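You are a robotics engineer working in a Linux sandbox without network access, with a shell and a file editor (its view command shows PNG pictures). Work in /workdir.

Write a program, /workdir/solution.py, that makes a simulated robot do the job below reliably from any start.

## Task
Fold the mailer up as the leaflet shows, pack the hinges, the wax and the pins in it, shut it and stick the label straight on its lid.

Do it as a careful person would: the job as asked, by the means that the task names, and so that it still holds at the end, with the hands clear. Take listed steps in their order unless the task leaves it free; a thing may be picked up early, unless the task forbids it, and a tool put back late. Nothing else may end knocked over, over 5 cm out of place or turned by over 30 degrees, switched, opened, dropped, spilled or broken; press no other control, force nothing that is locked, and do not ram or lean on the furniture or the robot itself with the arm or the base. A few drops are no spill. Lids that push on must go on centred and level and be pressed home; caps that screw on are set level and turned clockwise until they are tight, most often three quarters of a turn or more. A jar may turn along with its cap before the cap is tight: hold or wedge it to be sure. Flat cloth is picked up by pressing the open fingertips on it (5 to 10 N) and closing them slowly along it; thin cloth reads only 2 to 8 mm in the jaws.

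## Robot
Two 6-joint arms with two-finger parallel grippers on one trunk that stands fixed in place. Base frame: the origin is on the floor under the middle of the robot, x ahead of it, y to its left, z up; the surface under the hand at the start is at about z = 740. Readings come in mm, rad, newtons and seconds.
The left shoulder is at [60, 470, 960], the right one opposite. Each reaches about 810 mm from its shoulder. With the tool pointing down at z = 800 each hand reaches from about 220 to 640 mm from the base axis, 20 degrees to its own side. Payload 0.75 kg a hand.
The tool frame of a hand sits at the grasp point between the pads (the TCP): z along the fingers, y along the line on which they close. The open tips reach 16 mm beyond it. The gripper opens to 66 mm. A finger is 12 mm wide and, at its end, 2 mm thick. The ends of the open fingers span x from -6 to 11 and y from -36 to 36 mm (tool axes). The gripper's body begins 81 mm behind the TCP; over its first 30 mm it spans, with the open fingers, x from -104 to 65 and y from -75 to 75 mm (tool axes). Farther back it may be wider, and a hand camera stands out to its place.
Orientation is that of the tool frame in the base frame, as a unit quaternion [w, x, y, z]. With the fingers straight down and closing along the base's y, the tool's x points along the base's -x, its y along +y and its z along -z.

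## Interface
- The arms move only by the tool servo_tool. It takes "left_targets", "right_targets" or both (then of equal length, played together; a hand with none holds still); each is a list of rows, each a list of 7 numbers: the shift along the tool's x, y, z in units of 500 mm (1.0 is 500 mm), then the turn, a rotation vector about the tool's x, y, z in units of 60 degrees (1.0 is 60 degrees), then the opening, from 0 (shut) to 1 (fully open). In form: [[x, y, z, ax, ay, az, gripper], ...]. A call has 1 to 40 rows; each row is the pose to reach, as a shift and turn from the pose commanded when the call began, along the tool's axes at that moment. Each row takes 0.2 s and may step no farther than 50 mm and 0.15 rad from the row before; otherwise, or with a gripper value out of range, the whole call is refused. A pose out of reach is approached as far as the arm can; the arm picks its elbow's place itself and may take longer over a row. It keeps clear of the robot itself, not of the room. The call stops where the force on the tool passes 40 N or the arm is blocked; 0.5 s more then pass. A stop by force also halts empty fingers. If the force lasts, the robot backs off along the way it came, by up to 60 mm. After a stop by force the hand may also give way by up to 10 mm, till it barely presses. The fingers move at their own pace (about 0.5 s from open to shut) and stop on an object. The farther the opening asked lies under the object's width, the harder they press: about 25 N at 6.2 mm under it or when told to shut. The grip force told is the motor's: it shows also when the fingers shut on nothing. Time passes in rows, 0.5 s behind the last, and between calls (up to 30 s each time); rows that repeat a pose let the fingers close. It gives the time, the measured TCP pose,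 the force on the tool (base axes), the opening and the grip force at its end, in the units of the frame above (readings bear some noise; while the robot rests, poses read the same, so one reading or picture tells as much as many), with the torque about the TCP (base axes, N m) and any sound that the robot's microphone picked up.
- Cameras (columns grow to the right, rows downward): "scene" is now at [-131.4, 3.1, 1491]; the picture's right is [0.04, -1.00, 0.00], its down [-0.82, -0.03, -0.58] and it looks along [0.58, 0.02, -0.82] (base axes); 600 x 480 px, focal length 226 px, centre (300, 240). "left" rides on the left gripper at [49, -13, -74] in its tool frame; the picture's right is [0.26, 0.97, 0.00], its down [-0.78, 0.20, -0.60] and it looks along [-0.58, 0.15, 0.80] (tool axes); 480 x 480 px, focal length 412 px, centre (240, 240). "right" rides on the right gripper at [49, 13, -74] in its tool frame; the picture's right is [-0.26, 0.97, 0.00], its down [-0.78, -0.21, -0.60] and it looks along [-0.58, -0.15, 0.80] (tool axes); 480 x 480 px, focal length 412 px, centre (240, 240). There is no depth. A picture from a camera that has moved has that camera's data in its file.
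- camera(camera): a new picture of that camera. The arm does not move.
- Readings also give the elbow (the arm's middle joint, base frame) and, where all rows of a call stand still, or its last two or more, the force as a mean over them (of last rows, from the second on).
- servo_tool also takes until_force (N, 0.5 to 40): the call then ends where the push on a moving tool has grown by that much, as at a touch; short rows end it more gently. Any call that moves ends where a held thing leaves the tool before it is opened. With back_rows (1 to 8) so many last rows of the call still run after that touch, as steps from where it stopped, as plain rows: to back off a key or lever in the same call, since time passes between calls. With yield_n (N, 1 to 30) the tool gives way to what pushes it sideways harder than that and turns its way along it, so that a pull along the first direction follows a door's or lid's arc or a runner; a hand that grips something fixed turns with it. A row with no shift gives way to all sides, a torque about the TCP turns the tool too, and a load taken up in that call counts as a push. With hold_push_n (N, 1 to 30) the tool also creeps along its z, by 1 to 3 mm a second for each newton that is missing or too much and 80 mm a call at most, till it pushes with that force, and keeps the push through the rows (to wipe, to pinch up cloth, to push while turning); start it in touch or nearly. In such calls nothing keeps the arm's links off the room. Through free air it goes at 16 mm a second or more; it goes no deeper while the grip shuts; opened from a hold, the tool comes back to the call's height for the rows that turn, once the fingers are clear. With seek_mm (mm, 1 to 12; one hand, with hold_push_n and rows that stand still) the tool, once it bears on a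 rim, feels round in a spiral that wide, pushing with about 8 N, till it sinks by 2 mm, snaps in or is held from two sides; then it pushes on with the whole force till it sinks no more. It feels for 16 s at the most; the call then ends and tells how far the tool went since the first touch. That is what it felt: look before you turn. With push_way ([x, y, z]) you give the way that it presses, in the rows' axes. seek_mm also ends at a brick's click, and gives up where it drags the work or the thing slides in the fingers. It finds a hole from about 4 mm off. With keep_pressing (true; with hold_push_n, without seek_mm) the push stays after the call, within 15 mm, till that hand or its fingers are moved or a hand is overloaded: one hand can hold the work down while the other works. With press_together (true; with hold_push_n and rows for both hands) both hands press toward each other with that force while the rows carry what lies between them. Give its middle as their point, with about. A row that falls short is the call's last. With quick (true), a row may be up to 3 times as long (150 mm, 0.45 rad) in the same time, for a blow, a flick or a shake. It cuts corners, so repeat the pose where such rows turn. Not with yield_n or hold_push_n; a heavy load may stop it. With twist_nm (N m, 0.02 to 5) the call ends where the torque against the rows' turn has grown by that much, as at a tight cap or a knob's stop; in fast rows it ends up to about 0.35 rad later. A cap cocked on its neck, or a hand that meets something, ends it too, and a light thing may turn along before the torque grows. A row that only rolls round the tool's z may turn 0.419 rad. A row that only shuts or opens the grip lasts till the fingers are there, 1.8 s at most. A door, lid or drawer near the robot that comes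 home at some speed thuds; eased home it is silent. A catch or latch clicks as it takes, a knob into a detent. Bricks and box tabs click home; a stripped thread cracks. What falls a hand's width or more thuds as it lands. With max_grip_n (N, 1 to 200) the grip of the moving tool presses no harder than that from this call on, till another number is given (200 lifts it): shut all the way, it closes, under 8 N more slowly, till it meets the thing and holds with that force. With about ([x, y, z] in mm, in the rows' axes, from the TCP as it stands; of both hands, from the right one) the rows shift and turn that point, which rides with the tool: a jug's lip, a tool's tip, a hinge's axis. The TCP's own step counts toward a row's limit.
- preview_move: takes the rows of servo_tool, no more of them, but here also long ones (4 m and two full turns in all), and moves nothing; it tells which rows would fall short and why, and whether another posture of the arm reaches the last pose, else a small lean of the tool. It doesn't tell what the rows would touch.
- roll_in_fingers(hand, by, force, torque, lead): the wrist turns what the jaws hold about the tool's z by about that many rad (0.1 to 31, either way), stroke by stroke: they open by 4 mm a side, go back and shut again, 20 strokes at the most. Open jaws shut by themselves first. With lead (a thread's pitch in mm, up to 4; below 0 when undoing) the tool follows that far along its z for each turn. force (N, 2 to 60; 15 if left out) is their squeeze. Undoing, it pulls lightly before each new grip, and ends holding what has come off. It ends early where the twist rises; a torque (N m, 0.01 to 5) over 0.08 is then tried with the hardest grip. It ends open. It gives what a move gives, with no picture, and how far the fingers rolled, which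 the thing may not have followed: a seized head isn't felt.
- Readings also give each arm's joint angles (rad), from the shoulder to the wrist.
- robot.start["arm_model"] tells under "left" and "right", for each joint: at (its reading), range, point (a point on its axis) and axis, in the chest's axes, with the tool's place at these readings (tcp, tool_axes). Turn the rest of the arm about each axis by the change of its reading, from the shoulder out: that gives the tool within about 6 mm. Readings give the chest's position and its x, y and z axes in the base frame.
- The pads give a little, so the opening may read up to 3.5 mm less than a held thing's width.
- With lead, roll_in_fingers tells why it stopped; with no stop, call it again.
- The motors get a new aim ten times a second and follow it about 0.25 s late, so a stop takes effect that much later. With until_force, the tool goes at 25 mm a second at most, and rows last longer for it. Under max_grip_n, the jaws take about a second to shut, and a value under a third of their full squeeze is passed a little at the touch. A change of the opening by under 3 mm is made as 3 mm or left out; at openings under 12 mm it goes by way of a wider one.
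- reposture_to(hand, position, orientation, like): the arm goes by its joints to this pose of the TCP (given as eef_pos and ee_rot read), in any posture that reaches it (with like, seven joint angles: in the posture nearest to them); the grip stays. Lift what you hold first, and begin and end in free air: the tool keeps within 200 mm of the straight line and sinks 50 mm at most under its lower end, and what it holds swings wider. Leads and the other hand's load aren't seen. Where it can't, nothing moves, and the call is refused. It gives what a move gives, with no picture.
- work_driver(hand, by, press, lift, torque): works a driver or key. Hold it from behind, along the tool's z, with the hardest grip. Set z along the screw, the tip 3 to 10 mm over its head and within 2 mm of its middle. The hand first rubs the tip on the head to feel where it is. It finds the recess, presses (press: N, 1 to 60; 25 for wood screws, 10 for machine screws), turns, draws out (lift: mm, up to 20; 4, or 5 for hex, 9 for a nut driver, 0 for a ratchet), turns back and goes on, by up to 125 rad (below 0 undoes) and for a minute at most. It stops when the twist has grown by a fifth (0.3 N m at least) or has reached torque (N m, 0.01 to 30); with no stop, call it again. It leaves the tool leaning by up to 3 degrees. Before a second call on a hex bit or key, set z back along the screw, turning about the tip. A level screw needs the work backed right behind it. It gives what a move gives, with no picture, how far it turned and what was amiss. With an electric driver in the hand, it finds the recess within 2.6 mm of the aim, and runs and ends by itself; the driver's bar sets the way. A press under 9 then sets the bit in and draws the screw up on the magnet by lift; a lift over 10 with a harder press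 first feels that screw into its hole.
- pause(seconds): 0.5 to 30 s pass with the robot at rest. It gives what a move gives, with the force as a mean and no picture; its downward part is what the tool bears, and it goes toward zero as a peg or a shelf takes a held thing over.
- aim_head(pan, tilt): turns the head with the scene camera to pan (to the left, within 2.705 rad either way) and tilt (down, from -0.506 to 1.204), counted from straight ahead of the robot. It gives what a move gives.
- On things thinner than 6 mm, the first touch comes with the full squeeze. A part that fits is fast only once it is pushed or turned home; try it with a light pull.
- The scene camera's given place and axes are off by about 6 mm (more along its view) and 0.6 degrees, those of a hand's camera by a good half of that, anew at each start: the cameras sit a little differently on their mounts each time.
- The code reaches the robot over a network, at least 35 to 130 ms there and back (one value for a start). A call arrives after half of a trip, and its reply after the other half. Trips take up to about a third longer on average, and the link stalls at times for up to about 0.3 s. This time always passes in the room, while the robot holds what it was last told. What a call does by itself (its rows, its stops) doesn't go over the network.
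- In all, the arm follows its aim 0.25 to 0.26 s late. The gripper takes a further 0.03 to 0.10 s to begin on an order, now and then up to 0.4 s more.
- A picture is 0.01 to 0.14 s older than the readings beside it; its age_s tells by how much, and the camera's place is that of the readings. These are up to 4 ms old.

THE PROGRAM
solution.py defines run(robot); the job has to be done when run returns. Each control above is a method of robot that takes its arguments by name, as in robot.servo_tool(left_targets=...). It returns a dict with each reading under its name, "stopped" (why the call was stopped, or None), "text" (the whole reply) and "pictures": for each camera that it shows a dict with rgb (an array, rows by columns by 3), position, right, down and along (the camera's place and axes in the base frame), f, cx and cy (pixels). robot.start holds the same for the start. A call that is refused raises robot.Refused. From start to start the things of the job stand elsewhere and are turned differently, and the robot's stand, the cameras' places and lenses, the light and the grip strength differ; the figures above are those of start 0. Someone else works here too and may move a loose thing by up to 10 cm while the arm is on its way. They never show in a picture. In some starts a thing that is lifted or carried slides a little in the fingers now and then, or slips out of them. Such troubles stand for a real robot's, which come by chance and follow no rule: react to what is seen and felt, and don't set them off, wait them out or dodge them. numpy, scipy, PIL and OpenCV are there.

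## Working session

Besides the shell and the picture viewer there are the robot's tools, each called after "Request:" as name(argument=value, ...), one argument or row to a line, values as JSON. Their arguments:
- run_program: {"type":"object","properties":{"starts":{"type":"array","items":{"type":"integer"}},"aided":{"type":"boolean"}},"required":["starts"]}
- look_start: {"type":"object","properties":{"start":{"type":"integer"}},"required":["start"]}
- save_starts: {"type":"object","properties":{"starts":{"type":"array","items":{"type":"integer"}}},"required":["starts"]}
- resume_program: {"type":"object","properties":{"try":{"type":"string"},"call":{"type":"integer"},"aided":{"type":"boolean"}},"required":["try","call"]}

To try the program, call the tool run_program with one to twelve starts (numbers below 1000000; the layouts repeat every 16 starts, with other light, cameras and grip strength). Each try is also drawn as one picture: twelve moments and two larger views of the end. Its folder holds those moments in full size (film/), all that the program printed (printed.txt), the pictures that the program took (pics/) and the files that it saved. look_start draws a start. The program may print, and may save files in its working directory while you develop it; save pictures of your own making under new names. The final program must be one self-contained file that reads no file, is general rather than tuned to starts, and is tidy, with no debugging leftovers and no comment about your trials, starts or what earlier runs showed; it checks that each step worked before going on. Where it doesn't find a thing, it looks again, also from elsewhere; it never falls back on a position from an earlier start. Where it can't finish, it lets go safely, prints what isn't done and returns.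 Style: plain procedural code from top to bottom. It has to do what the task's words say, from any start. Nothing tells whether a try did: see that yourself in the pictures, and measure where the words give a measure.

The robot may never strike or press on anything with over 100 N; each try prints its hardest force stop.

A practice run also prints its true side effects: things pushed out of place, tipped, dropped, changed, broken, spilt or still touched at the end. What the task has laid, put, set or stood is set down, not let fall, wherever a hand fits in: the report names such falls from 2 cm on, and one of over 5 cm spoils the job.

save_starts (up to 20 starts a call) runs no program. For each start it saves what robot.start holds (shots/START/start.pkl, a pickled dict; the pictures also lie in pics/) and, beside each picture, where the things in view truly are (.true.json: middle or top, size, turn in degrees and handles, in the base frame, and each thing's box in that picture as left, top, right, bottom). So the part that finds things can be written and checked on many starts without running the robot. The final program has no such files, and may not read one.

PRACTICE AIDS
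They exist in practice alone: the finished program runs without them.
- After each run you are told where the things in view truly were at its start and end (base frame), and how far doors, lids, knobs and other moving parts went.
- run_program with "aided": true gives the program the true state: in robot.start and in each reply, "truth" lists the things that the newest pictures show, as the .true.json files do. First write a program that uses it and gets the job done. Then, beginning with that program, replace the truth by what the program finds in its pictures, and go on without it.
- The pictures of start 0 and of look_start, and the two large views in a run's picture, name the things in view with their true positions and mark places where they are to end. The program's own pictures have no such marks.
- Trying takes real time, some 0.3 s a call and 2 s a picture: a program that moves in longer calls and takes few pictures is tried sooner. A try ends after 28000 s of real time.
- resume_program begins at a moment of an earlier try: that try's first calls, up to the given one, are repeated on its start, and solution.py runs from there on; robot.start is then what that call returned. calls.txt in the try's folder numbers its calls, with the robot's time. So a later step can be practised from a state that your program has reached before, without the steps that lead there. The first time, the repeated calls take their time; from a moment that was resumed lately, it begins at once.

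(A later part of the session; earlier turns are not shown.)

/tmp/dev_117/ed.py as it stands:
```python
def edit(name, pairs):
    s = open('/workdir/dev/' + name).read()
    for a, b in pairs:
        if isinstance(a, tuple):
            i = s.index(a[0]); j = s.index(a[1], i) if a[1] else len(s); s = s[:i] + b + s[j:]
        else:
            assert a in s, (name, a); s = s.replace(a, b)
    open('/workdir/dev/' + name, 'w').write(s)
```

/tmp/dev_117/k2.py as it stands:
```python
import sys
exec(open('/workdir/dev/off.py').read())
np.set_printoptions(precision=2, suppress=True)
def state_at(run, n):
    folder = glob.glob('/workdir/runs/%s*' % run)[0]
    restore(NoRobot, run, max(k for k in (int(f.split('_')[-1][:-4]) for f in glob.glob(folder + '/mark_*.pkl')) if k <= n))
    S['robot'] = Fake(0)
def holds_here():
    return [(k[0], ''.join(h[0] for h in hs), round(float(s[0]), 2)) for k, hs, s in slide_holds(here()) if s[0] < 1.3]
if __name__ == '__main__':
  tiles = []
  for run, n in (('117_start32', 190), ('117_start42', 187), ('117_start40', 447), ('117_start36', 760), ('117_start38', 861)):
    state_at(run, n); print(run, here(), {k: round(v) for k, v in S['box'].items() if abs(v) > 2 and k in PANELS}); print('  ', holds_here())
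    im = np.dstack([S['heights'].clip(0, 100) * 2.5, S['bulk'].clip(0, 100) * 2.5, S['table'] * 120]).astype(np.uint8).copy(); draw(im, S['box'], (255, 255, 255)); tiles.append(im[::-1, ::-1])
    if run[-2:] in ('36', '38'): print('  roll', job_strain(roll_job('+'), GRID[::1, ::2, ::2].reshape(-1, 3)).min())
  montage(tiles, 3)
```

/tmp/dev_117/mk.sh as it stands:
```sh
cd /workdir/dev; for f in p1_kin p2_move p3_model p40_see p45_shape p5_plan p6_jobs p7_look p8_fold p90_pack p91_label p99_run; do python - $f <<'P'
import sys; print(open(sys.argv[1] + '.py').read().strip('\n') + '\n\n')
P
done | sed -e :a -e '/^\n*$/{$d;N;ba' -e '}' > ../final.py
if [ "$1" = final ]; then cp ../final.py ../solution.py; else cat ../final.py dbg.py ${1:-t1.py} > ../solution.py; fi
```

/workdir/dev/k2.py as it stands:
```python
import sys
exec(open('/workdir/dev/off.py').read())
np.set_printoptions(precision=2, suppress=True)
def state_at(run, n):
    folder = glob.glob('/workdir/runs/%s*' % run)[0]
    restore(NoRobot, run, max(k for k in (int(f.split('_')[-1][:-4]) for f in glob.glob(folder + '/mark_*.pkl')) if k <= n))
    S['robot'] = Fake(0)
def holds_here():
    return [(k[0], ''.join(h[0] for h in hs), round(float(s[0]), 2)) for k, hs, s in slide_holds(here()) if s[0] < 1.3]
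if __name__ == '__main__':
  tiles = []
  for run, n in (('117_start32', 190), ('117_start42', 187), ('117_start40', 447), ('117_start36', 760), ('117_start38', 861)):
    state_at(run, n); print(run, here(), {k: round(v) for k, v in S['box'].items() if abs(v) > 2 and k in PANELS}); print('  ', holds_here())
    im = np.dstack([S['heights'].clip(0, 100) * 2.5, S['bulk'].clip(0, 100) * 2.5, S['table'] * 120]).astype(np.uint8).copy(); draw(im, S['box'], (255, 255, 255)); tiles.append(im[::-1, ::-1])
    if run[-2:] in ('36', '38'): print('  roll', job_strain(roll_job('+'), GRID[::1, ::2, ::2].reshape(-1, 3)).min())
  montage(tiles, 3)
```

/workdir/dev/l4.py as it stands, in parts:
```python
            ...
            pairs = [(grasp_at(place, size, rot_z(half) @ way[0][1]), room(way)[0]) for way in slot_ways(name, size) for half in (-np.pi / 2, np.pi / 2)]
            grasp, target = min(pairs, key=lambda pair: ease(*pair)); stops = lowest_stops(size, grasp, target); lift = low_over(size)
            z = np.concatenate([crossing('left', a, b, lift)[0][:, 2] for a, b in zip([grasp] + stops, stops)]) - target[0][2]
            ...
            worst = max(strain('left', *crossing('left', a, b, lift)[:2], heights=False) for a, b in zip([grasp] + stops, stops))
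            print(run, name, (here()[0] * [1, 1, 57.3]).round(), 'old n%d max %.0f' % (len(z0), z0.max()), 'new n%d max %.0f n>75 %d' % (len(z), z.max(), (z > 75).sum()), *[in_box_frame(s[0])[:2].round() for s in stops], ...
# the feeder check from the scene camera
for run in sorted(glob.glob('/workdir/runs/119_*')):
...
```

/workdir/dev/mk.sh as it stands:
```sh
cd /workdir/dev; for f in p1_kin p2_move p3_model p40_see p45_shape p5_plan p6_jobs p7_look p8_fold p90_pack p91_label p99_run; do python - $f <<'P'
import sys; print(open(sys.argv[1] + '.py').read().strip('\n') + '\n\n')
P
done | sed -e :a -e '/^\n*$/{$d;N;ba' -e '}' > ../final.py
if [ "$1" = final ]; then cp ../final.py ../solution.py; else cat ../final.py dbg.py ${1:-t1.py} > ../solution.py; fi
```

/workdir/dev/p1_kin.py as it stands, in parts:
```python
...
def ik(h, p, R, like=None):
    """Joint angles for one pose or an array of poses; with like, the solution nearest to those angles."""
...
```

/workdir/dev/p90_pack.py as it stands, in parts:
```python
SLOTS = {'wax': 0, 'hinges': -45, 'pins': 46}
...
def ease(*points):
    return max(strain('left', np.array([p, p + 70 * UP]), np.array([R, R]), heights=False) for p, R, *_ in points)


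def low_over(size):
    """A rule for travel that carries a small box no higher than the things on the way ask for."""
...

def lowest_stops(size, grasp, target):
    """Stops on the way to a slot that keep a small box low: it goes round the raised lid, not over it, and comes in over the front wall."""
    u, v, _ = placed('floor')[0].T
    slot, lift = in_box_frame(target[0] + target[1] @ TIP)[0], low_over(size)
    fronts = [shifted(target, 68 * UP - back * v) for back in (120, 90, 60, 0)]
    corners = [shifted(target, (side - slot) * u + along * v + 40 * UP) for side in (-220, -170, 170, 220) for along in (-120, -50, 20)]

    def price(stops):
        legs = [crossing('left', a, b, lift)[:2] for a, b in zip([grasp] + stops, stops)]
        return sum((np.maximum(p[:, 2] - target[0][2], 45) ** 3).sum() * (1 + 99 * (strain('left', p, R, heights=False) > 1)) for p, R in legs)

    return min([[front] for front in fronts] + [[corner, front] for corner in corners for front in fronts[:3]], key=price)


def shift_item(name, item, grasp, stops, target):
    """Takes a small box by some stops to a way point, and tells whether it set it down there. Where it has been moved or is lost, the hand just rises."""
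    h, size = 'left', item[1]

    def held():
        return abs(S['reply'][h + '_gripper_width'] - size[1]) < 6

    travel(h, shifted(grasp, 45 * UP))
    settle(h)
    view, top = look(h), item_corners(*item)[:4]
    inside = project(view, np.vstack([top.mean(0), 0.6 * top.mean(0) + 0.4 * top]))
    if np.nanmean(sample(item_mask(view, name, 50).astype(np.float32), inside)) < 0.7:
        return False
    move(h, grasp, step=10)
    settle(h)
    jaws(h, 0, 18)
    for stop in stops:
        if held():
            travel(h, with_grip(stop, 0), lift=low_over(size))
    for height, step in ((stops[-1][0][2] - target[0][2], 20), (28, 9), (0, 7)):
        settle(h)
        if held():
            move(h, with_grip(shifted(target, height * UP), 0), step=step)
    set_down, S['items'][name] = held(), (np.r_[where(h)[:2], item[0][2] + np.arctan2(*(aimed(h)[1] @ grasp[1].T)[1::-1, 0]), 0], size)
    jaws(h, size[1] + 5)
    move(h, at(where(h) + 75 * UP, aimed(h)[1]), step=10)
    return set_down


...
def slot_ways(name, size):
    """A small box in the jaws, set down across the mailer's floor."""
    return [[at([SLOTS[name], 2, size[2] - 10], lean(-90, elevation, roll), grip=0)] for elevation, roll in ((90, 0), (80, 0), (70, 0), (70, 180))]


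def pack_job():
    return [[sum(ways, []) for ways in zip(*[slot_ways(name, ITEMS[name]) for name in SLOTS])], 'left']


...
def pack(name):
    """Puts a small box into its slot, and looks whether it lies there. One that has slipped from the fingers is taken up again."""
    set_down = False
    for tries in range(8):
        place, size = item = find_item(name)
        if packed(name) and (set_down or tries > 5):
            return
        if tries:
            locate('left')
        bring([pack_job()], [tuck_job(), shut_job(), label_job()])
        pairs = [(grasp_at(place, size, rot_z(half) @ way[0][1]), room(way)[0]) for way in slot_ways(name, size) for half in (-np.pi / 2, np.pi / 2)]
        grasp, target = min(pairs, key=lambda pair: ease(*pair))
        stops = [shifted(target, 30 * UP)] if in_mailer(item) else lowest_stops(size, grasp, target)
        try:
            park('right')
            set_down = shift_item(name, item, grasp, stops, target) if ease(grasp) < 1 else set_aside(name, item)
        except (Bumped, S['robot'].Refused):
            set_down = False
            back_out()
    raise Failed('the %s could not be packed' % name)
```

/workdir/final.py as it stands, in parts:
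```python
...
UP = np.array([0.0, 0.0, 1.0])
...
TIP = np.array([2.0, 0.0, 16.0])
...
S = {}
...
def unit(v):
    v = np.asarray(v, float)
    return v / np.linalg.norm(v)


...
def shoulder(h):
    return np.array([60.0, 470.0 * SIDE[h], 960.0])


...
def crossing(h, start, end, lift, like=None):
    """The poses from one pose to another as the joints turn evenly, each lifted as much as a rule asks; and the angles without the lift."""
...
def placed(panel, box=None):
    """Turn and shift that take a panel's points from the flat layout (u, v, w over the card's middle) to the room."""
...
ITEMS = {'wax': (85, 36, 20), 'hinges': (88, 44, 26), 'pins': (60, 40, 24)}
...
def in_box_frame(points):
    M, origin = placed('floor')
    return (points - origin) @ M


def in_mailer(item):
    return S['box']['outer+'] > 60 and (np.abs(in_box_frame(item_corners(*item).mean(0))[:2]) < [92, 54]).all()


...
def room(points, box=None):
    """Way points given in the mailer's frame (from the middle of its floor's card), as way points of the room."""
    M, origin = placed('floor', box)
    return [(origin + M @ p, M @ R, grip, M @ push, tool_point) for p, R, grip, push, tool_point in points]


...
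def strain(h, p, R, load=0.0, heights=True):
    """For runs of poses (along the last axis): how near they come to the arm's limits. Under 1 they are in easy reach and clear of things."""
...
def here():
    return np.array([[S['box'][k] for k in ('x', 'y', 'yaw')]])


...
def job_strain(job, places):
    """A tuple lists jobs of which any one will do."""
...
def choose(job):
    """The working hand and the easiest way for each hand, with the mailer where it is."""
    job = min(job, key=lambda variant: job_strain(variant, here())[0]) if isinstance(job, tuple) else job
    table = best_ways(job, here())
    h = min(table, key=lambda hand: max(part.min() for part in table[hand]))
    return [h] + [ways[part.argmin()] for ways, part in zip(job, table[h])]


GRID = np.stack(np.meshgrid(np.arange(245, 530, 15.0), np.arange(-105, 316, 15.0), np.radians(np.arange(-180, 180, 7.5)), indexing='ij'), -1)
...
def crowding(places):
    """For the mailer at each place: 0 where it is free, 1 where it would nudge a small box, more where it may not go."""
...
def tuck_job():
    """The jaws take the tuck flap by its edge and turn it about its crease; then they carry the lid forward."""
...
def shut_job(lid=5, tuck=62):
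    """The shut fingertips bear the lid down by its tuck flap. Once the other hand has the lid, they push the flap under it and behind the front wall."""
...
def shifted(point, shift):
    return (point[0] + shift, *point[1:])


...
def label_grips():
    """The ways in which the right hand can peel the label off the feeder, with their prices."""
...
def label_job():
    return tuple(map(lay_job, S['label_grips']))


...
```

View /workdir/m.png

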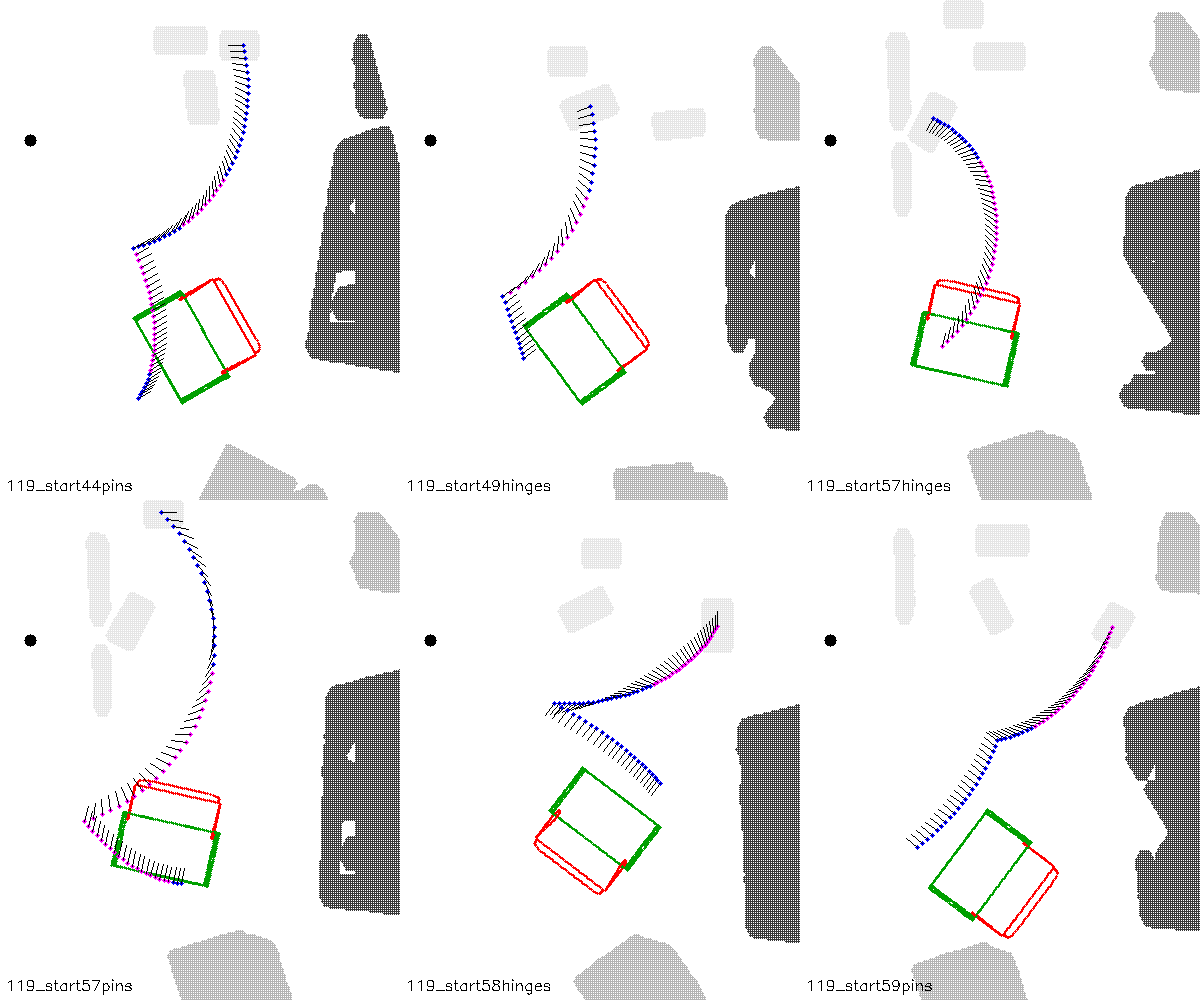

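```bash
cd /workdir/dev; python - <<'E'
from ed import edit
edit('p90_pack.py', [(("def lowest_stops(size, grasp, target):", "def shift_item("), '''def lowest_stops(size, grasp, target):
    """Stops on the way to a slot that keep a small box low, and their price: it goes round the raised lid, not over it, and comes in over the front wall."""
    u, v, _ = placed('floor')[0].T
    slot, lift = in_box_frame(target[0] + target[1] @ TIP)[0], low_over(size)
    starts = [grasp, shifted(grasp, 40 * UP + 110 * unit((shoulder('left') - grasp[0]) * [1, 1, 0]))]
    fronts = [shifted(target, 68 * UP - back * v) for back in (120, 90, 60, 0)]
    corners = [shifted(target, (side - slot) * u + along * v + 40 * UP) for side in (-230, -170, 170, 230) for along in (-120, -50, 20, 90)]
    points, last = starts + corners + fronts, len(starts + corners)

    @lru_cache(None)
    def price(a, b):
        p, R, _ = crossing('left', points[a], points[b], lift)
        return (np.maximum(p[:, 2] - target[0][2], 45) ** 3).sum() * (1 + 99 * (strain('left', p, R, heights=False) > 1))

    ways = [first + corner + [front] for first in ([0], [0, 1]) for corner in [[]] + [[k] for k in range(2, last)] for front in range(last, len(points))]
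    total, way = min((sum(map(price, way, way[1:])), way) for way in ways)
    return total, [points[k] for k in way[1:]]


'''),
('''        grasp, target = min(pairs, key=lambda pair: ease(*pair))
        stops = [shifted(target, 30 * UP)] if in_mailer(item) else lowest_stops(size, grasp, target)
''', '''        pairs = [pair for pair in pairs if ease(*pair) < 0.85] or [min(pairs, key=lambda pair: ease(*pair))]
        plans = [(ease(*pair), [shifted(pair[1], 30 * UP)]) if in_mailer(item) else lowest_stops(size, *pair) for pair in pairs]
        (grasp, target), (_, stops) = min(zip(pairs, plans), key=lambda option: option[1][0] * (1 + max(ease(*option[0]), 0.5)))
''')])
E
cd ..; sh dev/mk.sh; python - <<'E'
s = open('/workdir/dev/l4.py').read().split('# the feeder')[0]
s = s.replace("grasp, target = min(pairs, key=lambda pair: ease(*pair)); stops = lowest_stops(size, grasp, target); lift", """pairs = [pair for pair in pairs if ease(*pair) < 0.85] or [min(pairs, key=lambda pair: ease(*pair))]
            plans = [lowest_stops(size, *pair) for pair in pairs]
            (grasp, target), (_, stops) = min(zip(pairs, plans), key=lambda option: option[1][0] * (1 + max(ease(*option[0]), 0.5))); lift""").replace("'%.2f' % worst,", "'%.2f %.2f' % (worst, ease(grasp, target)), 'el %.0f' % np.degrees(np.arcsin(-target[1][2, 2])),")
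open('/workdir/dev/l4.py', 'w').write(s)
E
python dev/l4.py; cat /tmp/sim_a.txt
```

```text
119_start44 hinges [363.  56. -60.] old n23 max 201 new n34 max 71 n>75 0 [-230.  -50.] [-45. -60.] 0.28 0.32 el 90 1.9s
119_start44 pins [363.  56. -60.] old n35 max 240 new n60 max 71 n>75 0 [-477.  292.] [-230.  -50.] [ 46. -60.] 0.70 0.74 el 90 1.8s
119_start45 hinges [ 394.    5. -134.] old n39 max 301 new n32 max 68 n>75 0 [-170. -122.] [ -45. -122.] 0.66 0.94 el 70 0.3s
119_start45 pins [ 394.    5. -134.] old n42 max 209 new n36 max 68 n>75 0 [  46. -125.] 0.57 0.85 el 70 0.3s
119_start46 hinges [ 348.   -4. -182.] old n38 max 202 new n32 max 68 n>75 0 [ -45. -125.] 0.04 0.30 el 70 1.0s
119_start46 pins [ 348.   -4. -182.] old n39 max 162 new n26 max 69 n>75 0 [  46. -120.] 0.29 0.51 el 90 1.6s
119_start47 hinges [364.  54. -60.] old n30 max 199 new n36 max 71 n>75 0 [-230.  -50.] [-45. -60.] 0.21 0.34 el 90 2.0s
119_start47 pins [364.  54. -60.] old n47 max 315 new n50 max 71 n>75 0 [-230.  -50.] [ 46. -60.] 0.72 0.76 el 90 1.0s
119_start48 hinges [364.  55. -60.] old n31 max 207 new n43 max 71 n>75 0 [-230.  -50.] [-45. -60.] 0.23 0.18 el 90 1.2s
119_start48 pins [364.  55. -60.] old n47 max 205 new n46 max 71 n>75 0 [-230.  -50.] [ 46. -60.] 0.72 0.75 el 90 1.2s
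119_start49 hinges [349.  52. -53.] old n34 max 204 new n46 max 71 n>75 0 [-230.   20.] [ -45. -120.] 0.31 0.44 el 90 0.5s
119_start49 pins [349.  53. -53.] old n44 max 203 new n59 max 71 n>75 0 [-481.  225.] [-170.  -50.] [ 46. -90.] 0.79 0.67 el 90 1.0s
119_start54 hinges [363.  56. -60.] old n31 max 203 new n43 max 71 n>75 0 [-230.  -50.] [-45. -60.] 0.30 0.24 el 90 1.3s
119_start54 pins [362.  57. -60.] old n48 max 201 new n49 max 71 n>75 0 [-230.  -50.] [ 46. -60.] 0.68 0.71 el 90 1.0s
119_start57 hinges [330.  52. -13.] old n69 max 210 new n79 max 161 n>75 48 [-170.   88.] [-45. -62.] 0.89 0.82 el 70 0.6s
119_start57 pins [331.  51. -12.] old n35 max 206 new n49 max 205 n>75 27 [-211.  565.] [46.  0.] 0.64 0.41 el 90 0.8s
119_start58 hinges [410. 112. 143.] old n33 max 317 new n65 max 68 n>75 0 [ 139. -371.] [ 170. -123.] [ -45. -123.] 0.93 0.93 el 80 0.3s
119_start58 pins [410. 112. 143.] old n28 max 148 new n22 max 68 n>75 0 [  46. -125.] 0.00 0.00 el 70 1.2s
119_start59 hinges [ 360.   20. -127.] old n38 max 149 new n37 max 68 n>75 0 [-170. -122.] [ -45. -122.] 0.80 0.83 el 70 0.9s
119_start59 pins [ 360.   20. -127.] old n21 max 319 new n30 max 71 n>75 0 [-471. -159.] [  46. -120.] 0.82 0.82 el 90 1.2s
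11 33s 16 (383,215,-45) p>(380,30,15) v287 pinL6 bacL7 j~(380,90,-83) p~(380,90,-120) pinL4 j>(380,45,-150) froL2 j>(440,30,135) pinL3 j~(455,45,-75) j>(455,45,-60) pinL4 j>(350,90,-105) earL5 earL5 j>(380,75,75) earL7 earL7 j>(380,240,83) j>(380,240,83) squL0 j>(380,240,83) rolR9 j>(335,240,-90) rolR9 j>(365,15,-135) winR6 j>(365,60,-60) winL6 pack j>(425,0,-38) tucL8 tucR11 preR1 lab8 preR6
13 29s 15 (341,107,-65) p>(395,0,23) pinL4 p>(380,45,-8) bacL4 j~(380,75,-83) p~(380,75,-120) pinL5 froL7 j>(455,60,-60) pinL5 j~(440,60,165) j>(455,45,143) pinL3 j>(350,60,-105) earL4 earL3 j>(395,60,75) earL7 earL8 j>(395,210,83) squL0 rolR8 j>(350,225,-90) j>(350,225,-90) rolR7 j>(350,45,-53) winL4 j>(365,-15,-135) winR3 pack j>(335,45,-30) tucL7 tucR8 preR1 lab2 preR6
```

```bash
cd /workdir/dev; python - <<'E'
from ed import edit
edit('p90_pack.py', [('''    return [[sum(ways, []) for ways in zip(*[slot_ways(name, ITEMS[name]) for name in SLOTS])], 'left']''',
'''    """The left hand reaches all slots, and the air before the front wall."""
    return [[sum(ways, [shifted(ways[0][0], [0, -120, 70])]) for ways in zip(*[slot_ways(name, ITEMS[name]) for name in SLOTS])], 'left']''')])
E
cd ..; sh dev/mk.sh; cat > dev/l6.py <<'E'
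exec(open('/workdir/dev/k2.py').read().split("if __name__")[0])
def log(*a): pass
for f in sorted(glob.glob('/workdir/runs/119_*/log.txt')):
    run = f.split('/')[-2]; L = open(f).read().split('\n'); out = []
    for l in L:
        if ' PACK hinges' in l:
            state_at(run, int(l.split()[0])); print(run, (here()[0] * [1, 1, 57.3]).round(), job_strain(pack_job(), here()).round(2))
E
python dev/l6.py; cat /tmp/sim_a.txt | cut -c1-20
```

```text
119_start44 [363.  56. -60.] [0.7]
119_start45 [ 394.    5. -134.] [0.51]
119_start46 [ 348.   -4. -182.] [0.38]
119_start47 [364.  54. -60.] [0.72]
119_start48 [364.  55. -60.] [0.72]
119_start49 [349.  52. -53.] [0.68]
119_start54 [363.  56. -60.] [0.69]
119_start57 [330.  52. -13.] [1.11]
119_start58 [410. 112. 143.] [0.51]
119_start59 [ 360.   20. -127.] [0.49]
11 33s 16 (383,215,-
13 29s 15 (341,107,-
8 33s 24 (457,205,-5
```

```bash
cd /workdir; pkill -f sim.py; (python dev/sim.py 11 13 8 1 4 9 15 0 > /tmp/sim_a.txt 2>&1 &) ; python dev/sim.py 2 3 5 6 7 10 12 14 > /tmp/sim_b.txt 2>&1; sleep 20; cat /tmp/sim_a.txt /tmp/sim_b.txt | sed -E 's/^([0-9]+ [0-9]+s [0-9]+).*(rol[LR][0-9]+ [^r]*rol)/\1 ... \2/'; grep -c -E 'FAILED|NOHOLD|Traceback' /tmp/sim_?.txt
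```

```text
11 40s 16 ... rolR9 j>(335,240,-90) rolR9 j>(365,15,-135) winR6 j>(365,60,-60) winL6 pack j>(425,0,-38) tucL8 tucR11 preR1 lab8 preR6
13 37s 15 ... rolR8 j>(350,225,-90) j>(350,225,-90) rolR7 j>(350,45,-53) winL4 j>(365,-15,-135) winR3 pack j>(335,45,-30) tucL7 tucR8 preR1 lab2 preR6
8 42s 24 ... rolL6 j>(410,-105,-90) rolL5 j~(455,30,-158) winR5 j>(470,60,150) winR6 j>(470,240,165) pack j~(455,0,-75) j>(455,-15,-53) tucL6 tucR9 preR4 f!~(410,15,-60) f>(440,135,-60) lab8 preL5
1 30s 13 ... rolL9 j>(380,-105,83) rolL6 j>(365,-15,-135) winR5 j>(350,45,-53) winL5 pack tucL5 tucR8 preL0 lab3 preL4
4 43s 16 ... rolR9 j>(350,225,-90) rolR8 j>(365,-15,-135) winR4 j>(365,60,-60) winL5 pack j>(380,30,53) tucR5 tucR3 preR1 lab1 preL5
9 45s 20 ... rolR8 j>(335,240,-90) rolR8 j>(395,135,150) winR8 winR9 pack j>(365,45,53) tucR5 tucR6 preR2 lab2 preL2
15 35s 14 ... rolR7 j>(350,225,-90) rolR8 j>(365,-15,-135) winR3 j>(365,60,-60) winL5 pack j>(380,30,53) tucR3 tucR7 preR6 lab2 preL5
0 31s 12 ... rolL9 j>(380,-105,90) rolL5 winL8 j>(365,60,-60) winL4 pack j>(380,0,-38) tucL4 tucR8 preR0 lab8 preL6
2 44s 17 ... rolL8 j~(380,-105,105) j>(380,-105,83) rolL6 winL9 j>(410,45,165) winR5 pack j~(410,30,75) j>(410,15,53) tucR3 tucR4 preR1 lab2 preL5
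3 48s 17 ... rolR8 j>(350,210,-90) rolR7 j>(365,-15,-135) winR3 j>(365,60,-60) winL5 pack j>(380,15,45) tucR6 tucR4 preR3 lab7 preL4
5 53s 18 ... rolR7 j>(365,-75,83) rolL6 j~(410,0,-165) j>(410,0,-143) winR6 j>(395,0,173) winR4 pack j~(395,0,75) j>(410,0,45) tucR6 tucR3 preR3 lab3 preL7
6 42s 17 ... rolR6 j>(350,225,-90) rolR7 j>(365,-30,-128) winR3 j>(365,60,-60) winL4 pack j>(380,15,-38) tucL4 tucR9 preR0 lab8 preR6
7 41s 16 ... rolR7 j>(380,180,-90) rolR5 j>(365,-30,-128) winR3 j>(350,45,-53) winL5 pack tucL5 tucR10 preL0 lab3 preL4
10 45s 17 ... rolR7 j>(350,225,-90) rolR7 j>(425,120,150) winR7 winR8 pack j~(380,45,68) tucR5 tucR7 preR7 lab1 preL5
12 51s 17 ... rolR8 j>(365,-90,83) rolL6 j~(365,-45,-158) j>(365,-15,-135) winR4 j>(335,-60,-165) winR4 pack j>(380,0,-45) tucL4 tucR7 preR1 lab8 preR4
14 46s 17 ... rolL6 j>(365,-60,-90) rolL6 j>(365,15,-135) winR6 j>(365,60,-60) winL5 pack j>(365,15,-38) tucL5 tucR8 preR0 lab7 preL5
/tmp/sim_a.txt:0
/tmp/sim_b.txt:0
```

```bash
cd /workdir; cat dev/p6_jobs.py | sed -n 175,279p; sed -n 1,40p dev/off.py
```

```text
    # The front fingertip out from the crease, up the blank and off the lid; the opening.
    squeeze = [(40, 234, 33, 56), (36, 178, 33, 56), (16, 178, 32, 48), (0, 178, 31, 37), (-12, 178, 28, 32), (-20, 178, 23, 25), (-25, 178, 16, 16)]
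    for first_pitch in (0, 25):
        for finger in (1, -1):
            ways.append([])
            for t in np.linspace(0, 1, 7):
                p, M = on_card(wing, sign * 120, 178, lid=box['lid'] + t * (-38 - box['lid']), **{wing: box[wing] + t * (120 - box[wing])})
                pitch = np.radians(first_pitch + t * (24 - first_pitch))
                z = -M @ [sign * np.sin(pitch), np.cos(pitch), 0]
                ways[-1].append(at(p, frame(z, np.cross(finger * M[:, 2], z)), grip=0))
            for out, v, w, width in squeeze:
                p, M = on_card('lid', sign * (87 + out), v, w, lid=(box['lid'] - 38) / 2)
                R = frame(-M[:, 1], np.cross(finger * M[:, 2], -M[:, 1]))
                ways[-1].append(at(p, R, pad(R, M[:, 2], width), width / 66))
    return ways


def wing_job(end):
    return [wing_ways(end), hold_ways([(0, 10, -90, 60, [0]), (0, 8, -75, 64, [0]), (0, 8, -105, 64, [0])], 66)]


def tuck_job():
    """The jaws take the tuck flap by its edge and turn it about its crease; then they carry the lid forward."""
    box, ways = S['box'], []
    stages = np.vstack([np.linspace((box['lid'], box['tuck']), (-38, 108), 7), np.linspace((-25, 95), (22, 52), 5)])
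    for u, pitch in ((0, 0), (-25, -30), (25, 30)):
        for finger in (1, -1):
            ways.append([])
            for lid, tuck in stages:
                p, M = on_card('tuck', u, 242, lid=lid, tuck=tuck)
                z = -M @ [np.sin(np.radians(pitch)), np.cos(np.radians(pitch)), 0]
                ways[-1].append(at(p, frame(z, np.cross(finger * M[:, 2], z)), grip=0, push=-2 * UP))
    return [ways]


def cradle_ways():
    """One open finger stands behind the back wall; the hand rocks about it, so that the other finger brings the lid down."""
    heel, ways = np.array([0.0, 56.5, 43.0]), []
    for finger in (1, -1):
        for tilt in (0, -20, 20, -35, 35):
            ways.append([])
            for lid in (53, 60, 66, 72, 81, 90):
                line = on_card('lid', 0, 109, -2, lid=lid)[0] + np.arange(40, 70, 0.5)[:, None] * on_card('lid', 0, 0, lid=lid)[1][:, 1] - heel
                across = unit(line[np.abs(np.linalg.norm(line, axis=1) - 66).argmin()])
                z = turn(across, tilt) @ np.cross([1, 0, 0], across)
                R = frame(z, np.cross(finger * across, z))
                ways[-1].append(at(heel, R, np.array([2 - 5 * np.sign(np.round(R[2, 0], 1)), -33.0 * finger, 16]), 1))
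    return ways


def shut_job(lid=5, tuck=62):
    """The shut fingertips bear the lid down by its tuck flap. Once the other hand has the lid, they push the flap under it and behind the front wall."""
    lid = min(lid, 50)
    # Angles of lid and flap, the fingertips' place on the flap and off it, and the hand's elevation.
    stages = [(lid, tuck, 228, -24, 66 - lid / 3)] + [(a, tuck + (a - lid) / 8, 228, -3, 66 - a / 3) for a in np.linspace(lid, 50, 4)]
    stages += [(53, tuck, 244, -9, 44), (53, max(tuck, 85), 244, -2.5, 38)] + [(a, b, v, -2.5, 36) for a, b, v in ((53, 106, 244), (53, 128, 244), (60, 124, 243), (66, 118, 240), (70, 112, 238))]
    return [[[at(on_card('tuck', 0, v, w, lid=a, tuck=b)[0], lean(azimuth, elevation, roll), grip=0) for a, b, v, w, elevation in stages]
             for azimuth in (-90, -65, -115, -45, -135) for roll in (0, 90, -90, 180)], cradle_ways()]


def lid_press_ways():
    path = [(on_card('lid', 0, 198, w, lid=lid)[0], -force * UP) for lid, w, force in ((66, -25, 0), (70, -2, 1), (80, -2, 4), (90, -2, 8))]
    return [[at(p, lean(azimuth, elevation, roll), grip=0, push=push) for p, push in path] for azimuth in (-90, -45, -135) for elevation in (75, 55) for roll in (0, 90, -90)]


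def flap_grips(panel, u, v, pitches, **angles):
    """The jaws round the free edge of a standing panel."""
    grips = []
    for pitch in pitches:
        for finger in (1, -1):
            p, M = on_card(panel, u, v, **angles)
            z = -M @ [np.sin(np.radians(pitch)), np.sign(v) * np.cos(np.radians(pitch)), 0]
            grips.append(at(p, frame(z, np.cross(finger * M[:, 2], z)), grip=0))
    return grips


def pin_points(h, pin, places):
    """For the mailer at each place: the shut fingertips on a point of its card, with the hand leaning toward its shoulder."""
    tips = np.c_[places[:, :2], np.full(len(places), TABLE + 3)] + rot_z(places[:, 2]) @ [*pin, 0]
    x, y, _ = (tips - shoulder(h)).T
    R, tip = rot_z(np.arctan2(y, x)) @ rot_y(-np.interp(np.hypot(x, y), (450, 650), (0.1, 0.5))) @ DOWN, np.array([8.0, 0, 16])
    return tips - R @ tip, R, 0, np.zeros(3), tip


def slide_holds(places):
    """The holds by which the mailer can be moved as it now is: their kind, each hand's way points at the places, and the strain there."""
    box, holds = S['box'], []
    if box['front'] < 30:
        spots = [(122, -28)] + [(118, 78), (108, 172)] * (box['back'] < 20) + [(118, -78)] * (box['front'] < 6 and box['back'] < 20)
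        pins = [(u * sign, v) for sign in (-1, 1) for u, v in spots]
        points = {(h, pin): pin_points(h, pin, places) for h in HANDS for pin in pins}
        strains = {key: strain(key[0], p[:, None], R[:, None]) for key, (p, R, *_) in points.items()}
        for a in [('left', pin) for pin in pins]:
            for b in [('right', pin) for pin in pins if np.hypot(*np.subtract(pin, a[1])) > 195]:
                crossed = (110 - (points[a][0] - points[b][0])[:, 1]) / 100 + 0.9
                holds.append(('pins', {'left': points[a], 'right': points[b]}, np.max([strains[a], strains[b], crossed], 0)))
    standing, empty = box['back'] >= 20 and box['lid'] <= 80, not any(map(in_mailer, S['items'].values()))
    presses = sum(hold_ways([(0, 0, -90, 85, [0] if standing else (0, 90, 180, -90))], 66, 55 if box['lid'] > 80 else 1.5), []) * (not standing or (empty and box['lid'] < -10))
    grips = [grip for u in (-32, 32) for grip in flap_grips('front', u, -90, (0, -25, 25), front=86)] * (box['front'] > 60 and box['lid'] < -10)
    grips += flap_grips('tuck', 0, 240, (0, -30, 30)) * (standing and empty and box['back'] + box['lid'] + box['tuck'] > 35)
    for kind, (p, R, *rest) in [('fingers', press) for press in presses] + [('jaws', grip) for grip in grips]:
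        M = rot_z(places[:, 2])
        points = (np.c_[places[:, :2], np.full(len(places), TABLE + 1.5)] + M @ p, M @ R, *rest)
        holds += [(kind, {h: points}, strain(h, points[0][:, None], points[1][:, None])) for h in S['trained']]
    return holds
import pickle, sys, time, json, glob
exec(open('/workdir/solution.py').read())
from PIL import Image
class Fake:
    Refused = KeyboardInterrupt
    def __init__(s, n): s.start = pickle.load(open(f'/workdir/shots/{n}/start.pkl', 'rb')); s.pics = s.start['pictures']
    def camera(s, camera): return dict(s.start, pictures=s.pics)
def true_things(n): return {t['name']: t for c in ('left', 'right', 'scene') for t in json.load(open(f'/workdir/shots/{n}/pics/000_{c}.true.json'))['things']}
def fake_heights(n):
    begin(Fake(n)); T = S['T'] = true_things(n); m = T['mailer']
    S['box'] = dict({k: 0.0 for k in PANELS}, x=m['centre'][0], y=m['centre'][1], yaw=np.radians(m['yaw']))
    view = look('scene'); map_things(view); H = np.zeros(MAP_X.shape, np.float32)
    def put(c, size, yaw, h):
        P = np.array([(a * size[0] / 2, b * size[1] / 2, 0) for a, b in ((1, 1), (1, -1), (-1, -1), (-1, 1))]) @ rot_z(np.radians(yaw)).T + [c[0], c[1], 0]
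        cv2.fillPoly(H, [np.round(cells(P)).astype(np.int32)], h)
    table, card = table_and_card(view)
    for k in ('hinges', 'wax', 'pins'): put(T[k]['centre'], T[k]['size'], T[k]['yaw'], T[k]['size'][2])
    L = T['label']; d = rot_z(np.radians(L['yaw']))[:, 1]
    put(L['centre'] + 48 * d, (120, 118), L['yaw'], 76); put(L['centre'], (90, 70), L['yaw'], 76)
    white = cv2.morphologyEx(((from_above(view, view['light']) > 140) & ~table & ~card & (MAP_X > 560) & (H == 0) & (np.abs(MAP_Y - 100) < 420)).astype(np.uint8), cv2.MORPH_OPEN, np.ones((3, 3)))
    k, lab, st, _ = cv2.connectedComponentsWithStats(white)
    for i in range(1, k):
        if st[i, 4] > 600:
            hull = cv2.convexHull(np.argwhere(lab == i)[:, ::-1].astype(np.int32)); cv2.fillPoly(H, [hull], 300)
            x0 = MAP_X[lab == i].min()
            if x0 < 800: H[(MAP_X > x0 + 10) & (MAP_Y > -50) & (MAP_Y < 300)] = 300
    S['heights'] = cv2.dilate(H, disk(2))
    return view
def draw(im, box, col):
    for k, sh in SHAPES.items():
        R, p = placed(k, box); cv2.polylines(im, [np.round(cells(np.c_[sh, np.zeros(len(sh))] @ R.T + p)).astype(np.int32)], True, col, 1)
def montage(tiles, cols=4, name='m.png'):
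    while len(tiles) % cols: tiles.append(0 * tiles[0])
    Image.fromarray(np.vstack([np.hstack(tiles[i:i + cols]) for i in range(0, len(tiles), cols)])).save('/workdir/' + name)
def load(f):
    j = json.load(open(f[:-4] + '.json')); rgb = cv2.GaussianBlur(np.asarray(Image.open(f).convert('RGB'), np.float32), (0, 0), 0.7) + 4
    g = (np.array(j['position']), pic_axes(j)); name = f[:-4].split('_')[-1]
    v = dict(name=name, rgb=rgb, f=j['f'], centre=np.array([j['cx'], j['cy']]) - 0.5, given=g, joints=None)
    if name != 'scene':
        R = g[1] @ S['mount'][name][1].T; v['joints'] = ik(name, g[0] - R @ S['mount'][name][0], R)
```

```bash
cd /workdir; cat > dev/l7.py <<'E'
exec(open('/workdir/dev/k2.py').read().split("if __name__")[0])
def log(*a): pass
for run in sys.argv[1:]:
    L = open('/workdir/runs/%s/log.txt' % run).read().split('\n')
    n = [int(l.split()[0]) for l in L if 'FOLD_TUCK' in l][0]; state_at(run, n)
    S['label_grips'] = label_grips()
    places = GRID.reshape(-1, 3); places = places[(places[:, 1] < 200)]
    places = places[np.concatenate([crowding(p) for p in np.array_split(places, 20)]) < 100]
    a = job_strain(tuck_job(), places); places, a = places[a < 1], a[a < 1]
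    b = job_strain(shut_job(), places); places, a, b = places[b < 1], a[b < 1], b[b < 1]
    c = job_strain(label_job(), places); w = np.max([a, b, c], 0)
    print(run, (S['label'] * [1, 1, 57.3]).round(), list(S['label_grips']), (w < 0.93).sum())
    for k in w.argsort()[:8]: print('  ', (places[k] * [1, 1, 57.3]).round(), a[k].round(2), b[k].round(2), c[k].round(2), [job_strain(shut_job(l, t), places[k:k + 1]).round(2)[0] for l, t in ((3, 58), (0, 50), (10, 70), (-5, 60))])
E
np=1; python - <<'E'
import glob
print(sorted(f.split('/')[-1] for f in glob.glob('/workdir/runs/11[789]_*')))
E
python dev/l7.py 119_start59 119_start45
```

```text
['117_start32', '117_start33', '117_start34', '117_start35', '117_start36', '117_start37', '117_start38', '117_start39', '117_start40', '117_start41', '117_start42', '117_start43', '118_start33', '119_start44', '119_start45', '119_start46', '119_start47', '119_start48', '119_start49', '119_start52', '119_start54', '119_start56', '119_start57', '119_start58', '119_start59']
119_start59 [ 285. -235.  -72.] [(-30, -90, 35)] 7
   [425.   0. -38.] 0.78 0.78 0.76 [np.float64(0.93), np.float64(1.15), np.float64(0.65), np.float64(1.31)]
   [365.  45. -30.] 0.6 0.85 0.82 [np.float64(0.99), np.float64(1.22), np.float64(0.67), np.float64(1.36)]
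   [410.  15. -38.] 0.55 0.85 0.63 [np.float64(1.0), np.float64(1.22), np.float64(0.58), np.float64(1.34)]
   [380.  30. -30.] 0.66 0.73 0.91 [np.float64(0.88), np.float64(1.1), np.float64(0.73), np.float64(1.31)]
   [320.  75. -45.] 0.84 0.91 0.21 [np.float64(1.05), np.float64(1.28), np.float64(0.69), np.float64(1.32)]
   [350.  60. -30.] 0.62 0.91 0.75 [np.float64(1.06), np.float64(1.29), np.float64(0.68), np.float64(1.38)]
   [335.  75. -53.] 0.51 0.92 0.34 [np.float64(1.06), np.float64(1.28), np.float64(0.9), np.float64(1.35)]
   [425.  15. -38.] 0.59 0.94 0.86 [np.float64(1.08), np.float64(1.31), np.float64(0.63), np.float64(1.4)]
119_start45 [ 342. -250.  -78.] [(-45, -90, 35), (-30, -90, 35)] 22
   [350.  45. -30.] 0.65 0.71 0.16 [np.float64(0.86), np.float64(1.09), np.float64(0.63), np.float64(1.28)]
   [ 455.   45. -128.] 0.66 0.72 0.76 [np.float64(0.77), np.float64(0.98), np.float64(0.72), np.float64(1.01)]
   [365.  45. -53.] 0.51 0.79 0.27 [np.float64(0.93), np.float64(1.15), np.float64(0.74), np.float64(1.3)]
   [350.  60. -53.] 0.72 0.81 0.23 [np.float64(0.94), np.float64(1.16), np.float64(0.8), np.float64(1.34)]
   [350.  45. -23.] 0.77 0.81 0.26 [np.float64(0.85), np.float64(1.04), np.float64(0.48), np.float64(1.15)]
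   [ 455.   60. -128.] 0.84 0.83 0.65 [np.float64(0.83), np.float64(0.83), np.float64(0.83), np.float64(0.97)]
   [365.  45. -38.] 0.51 0.84 0.2 [np.float64(0.91), np.float64(1.14), np.float64(0.6), np.float64(1.29)]
   [365.  45. -30.] 0.61 0.85 0.22 [np.float64(0.99), np.float64(1.22), np.float64(0.59), np.float64(1.36)]
```

```bash
cd /workdir; for f in runs/119_*/log.txt runs/117_*/log.txt; do echo -n "$(echo $f | cut -c6-17) "; grep -B1 -A3 'TUCK_IN' $f | grep -E 'seen|by ' | sed -E 's/ +/ /g; s/.*\) //; s/f[0-9:?]+ b[0-9:?]+ //' | cut -c1-100 | tr '\n' ';'; echo; done
```

```text
119_start44/ front:89 back:91 lid:5 tuck:56 i-:93 w-:93 i+?89 w+:93 ;1304 by right 0.51;
119_start45/ front:90 back:91 lid:4 tuck:59 i-:96 w-:93 i+:99 w+:86 ;1301 by left 0.40;
119_start46/ front:89 back:91 lid:4 tuck:57 i-:94 w-:88 i+:90 w+:95 | w++7;1491 by right 0.42;
119_start47/ front:89 back:91 lid:4 tuck:58 i-:90 w-:93 i+:90 w+:92 ;1325 by right 0.27;
119_start48/ front:89 back:91 lid:4 tuck:58 i-:90 w-:93 i+:92 w+:93 ;1318 by right 0.49;
119_start49/ front:90 back:91 lid:4 tuck:58 i-:89 w-:93 i+:89 w+:89 ;1255 by right 0.81;
119_start52/ 
119_start54/ front:89 back:91 lid:4 tuck:56 i-:96 w-:92 i+?92 w+:92 ;1363 by right 0.56;front:91 back:91 lid:49 tuck:60 i-:96 w-:92 i+:92 w+:92 ;1434 by right 0.42;
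119_start56/ 
119_start57/ front:89 back:91 lid:4 tuck:55 i-:86 w-:89 i+?94 w+:90 ;1420 by right 0.53;
119_start58/ front:89 back:91 lid:4 tuck:60 i-:94 w-:95 i+:86 w+:96 ;1364 by left 0.57;
119_start59/ front:89 back:91 lid:5 tuck:59 i-:94 w-:88 i+?92 w+:92 ;1273 by left 0.68;
117_start32/ 
117_start33/ 
117_start34/ front:89 back:91 lid:4 tuck:59 i-:94 w-:94 i+:93 w+:93 ;1246 by right 0.58;
117_start35/ front:90 back?91 lid:4 tuck:55 i-:94 w-:93 i+:86 w+:92 ;1210 by right 0.84;
117_start36/ 
117_start37/ front:89 back:91 lid:4 tuck:60 i-:98 w-:93 i+:92 w+:91 ;1249 by right 0.42;front:89 back:91 lid:66 tuck:103 i-:98 w-:93 i+:92 w+:91 | w++8;1314 by right 0.22;
117_start38/ 
117_start39/ front:90 back?91 lid:4 tuck:57 i-:92 w-:94 i+:90 w+:92 ;1186 by right 0.82;
117_start40/ 
117_start41/ 
117_start42/ 
117_start43/ 
```

```bash
cd /workdir; cat > dev/l8.py <<'E'
exec(open('/workdir/dev/k2.py').read().split("if __name__")[0])
def log(*a): pass
run = '119_start59'; L = open('/workdir/runs/%s/log.txt' % run).read().split('\n')
n = [int(l.split()[0]) for l in L if 'FOLD_TUCK' in l][0]; state_at(run, n)
S['box'].update(x=425, y=0, yaw=np.radians(-38))
h, way, cradle = choose(shut_job(3, 58)); print(h)
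for p, R, *_ in room(way):
    w = p - 200 * R[:, 2] - shoulder(h); print('%.2f' % strain(h, p[None], R[None]), ik(h, p, R).round(2), w.round(), np.hypot(*w[:2]).round(), np.linalg.norm(w).round())
E
python dev/l8.py; sed -n 1,200p dev/p1_kin.py | grep -n -i -E "def |^[A-Z_]+ =" | head -50
```

```text
right
0.93 [ 0.98  0.83  0.71 -0.22  1.22 -1.02] [312. 468. 165.] 562.0 586.0
0.69 [ 0.98  0.78  0.88 -0.23  1.11 -0.99] [306. 460. 146.] 552.0 571.0
0.08 [ 1.01  0.6   1.26 -0.35  0.85 -0.86] [271. 428. 128.] 507.0 523.0
0.27 [ 1.03  0.51  1.53 -0.54  0.64 -0.65] [240. 399. 100.] 466.0 477.0
0.56 [ 1.05  0.47  1.73 -0.88  0.48 -0.29] [214. 376.  64.] 432.0 437.0
0.63 [ 1.08  0.43  1.88 -1.29  0.44  0.15] [188. 353.  47.] 400.0 403.0
0.55 [ 1.1   0.5   1.91 -1.7   0.49  0.57] [181. 354.  11.] 397.0 397.0
0.51 [ 1.1   0.54  1.89 -1.8   0.51  0.66] [182. 359.  -1.] 402.0 402.0
0.52 [ 1.1   0.58  1.84 -1.77  0.5   0.63] [189. 368.  -4.] 413.0 413.0
0.50 [ 1.1   0.59  1.86 -1.83  0.51  0.7 ] [186. 363. -14.] 408.0 408.0
0.48 [ 1.1   0.59  1.88 -1.88  0.52  0.75] [182. 359. -21.] 403.0 403.0
0.47 [ 1.1   0.6   1.9  -1.91  0.53  0.79] [180. 356. -25.] 399.0 400.0
10:HANDS = ('left', 'right')
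11:SIDE = {'left': 1, 'right': -1}
12:TABLE = 740.0
13:UP = np.array([0.0, 0.0, 1.0])
14:DOWN = np.diag([-1.0, 1.0, -1.0])
15:JOINTS = [0, 1, 3, 4, 5, 6]
16:STIFFNESS = np.array([50.0, 265.0, 227.0, 14.0, 40.0, 10.0])
17:LAG = np.radians([0.14, 0.75, 0.44, 0.18, 0.18, 0.16])
18:TIP = np.array([2.0, 0.0, 16.0])
19:BODY = np.array([(x, y, z) for xs, ys, zs in (((-18, 25), (-76, 76), (-100, -76)), ((62,), (-25, 25), (-92, -74)), ((-108,), (-28, 0, 28), (-138, -98)), ((-25, 29), (-58, 58), (-48,)))
21:S = {}
32:def unit(v):
37:def expm(v):
41:def logm(R):
45:def turn(axis, degrees):
49:def rot_y(a):
55:def rot_z(a):
61:def wrap(a, period=2 * np.pi):
65:def frame(z, x_hint):
71:def shoulder(h):
75:def fk(h, q):
83:def ik(h, p, R, like=None):
100:def true_fk(h, q, cal=None):
108:def true_ik(h, p, R, like=None):
115:def read_pose(reply, h):
120:def joints(h, reply=None):
125:def where(h, point=TIP):
130:def sag(q):
136:def jacobian(h, q, point=np.zeros(3)):
```

```bash
cd /workdir; sed -i 's/def shut_job(lid=5, tuck=62):/def shut_job(lid=4, tuck=58):/' dev/p6_jobs.py; sh dev/mk.sh; python -m py_compile solution.py; python dev/sim.py 11 | cut -c 250-
```

```text
0,83) squL0 j>(380,240,83) rolR9 j>(335,240,-90) rolR9 j>(365,15,-135) winR6 j>(365,60,-60) winL6 pack j>(380,15,-30) tucL9 tucR8 preR0 lab8 preR6
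```

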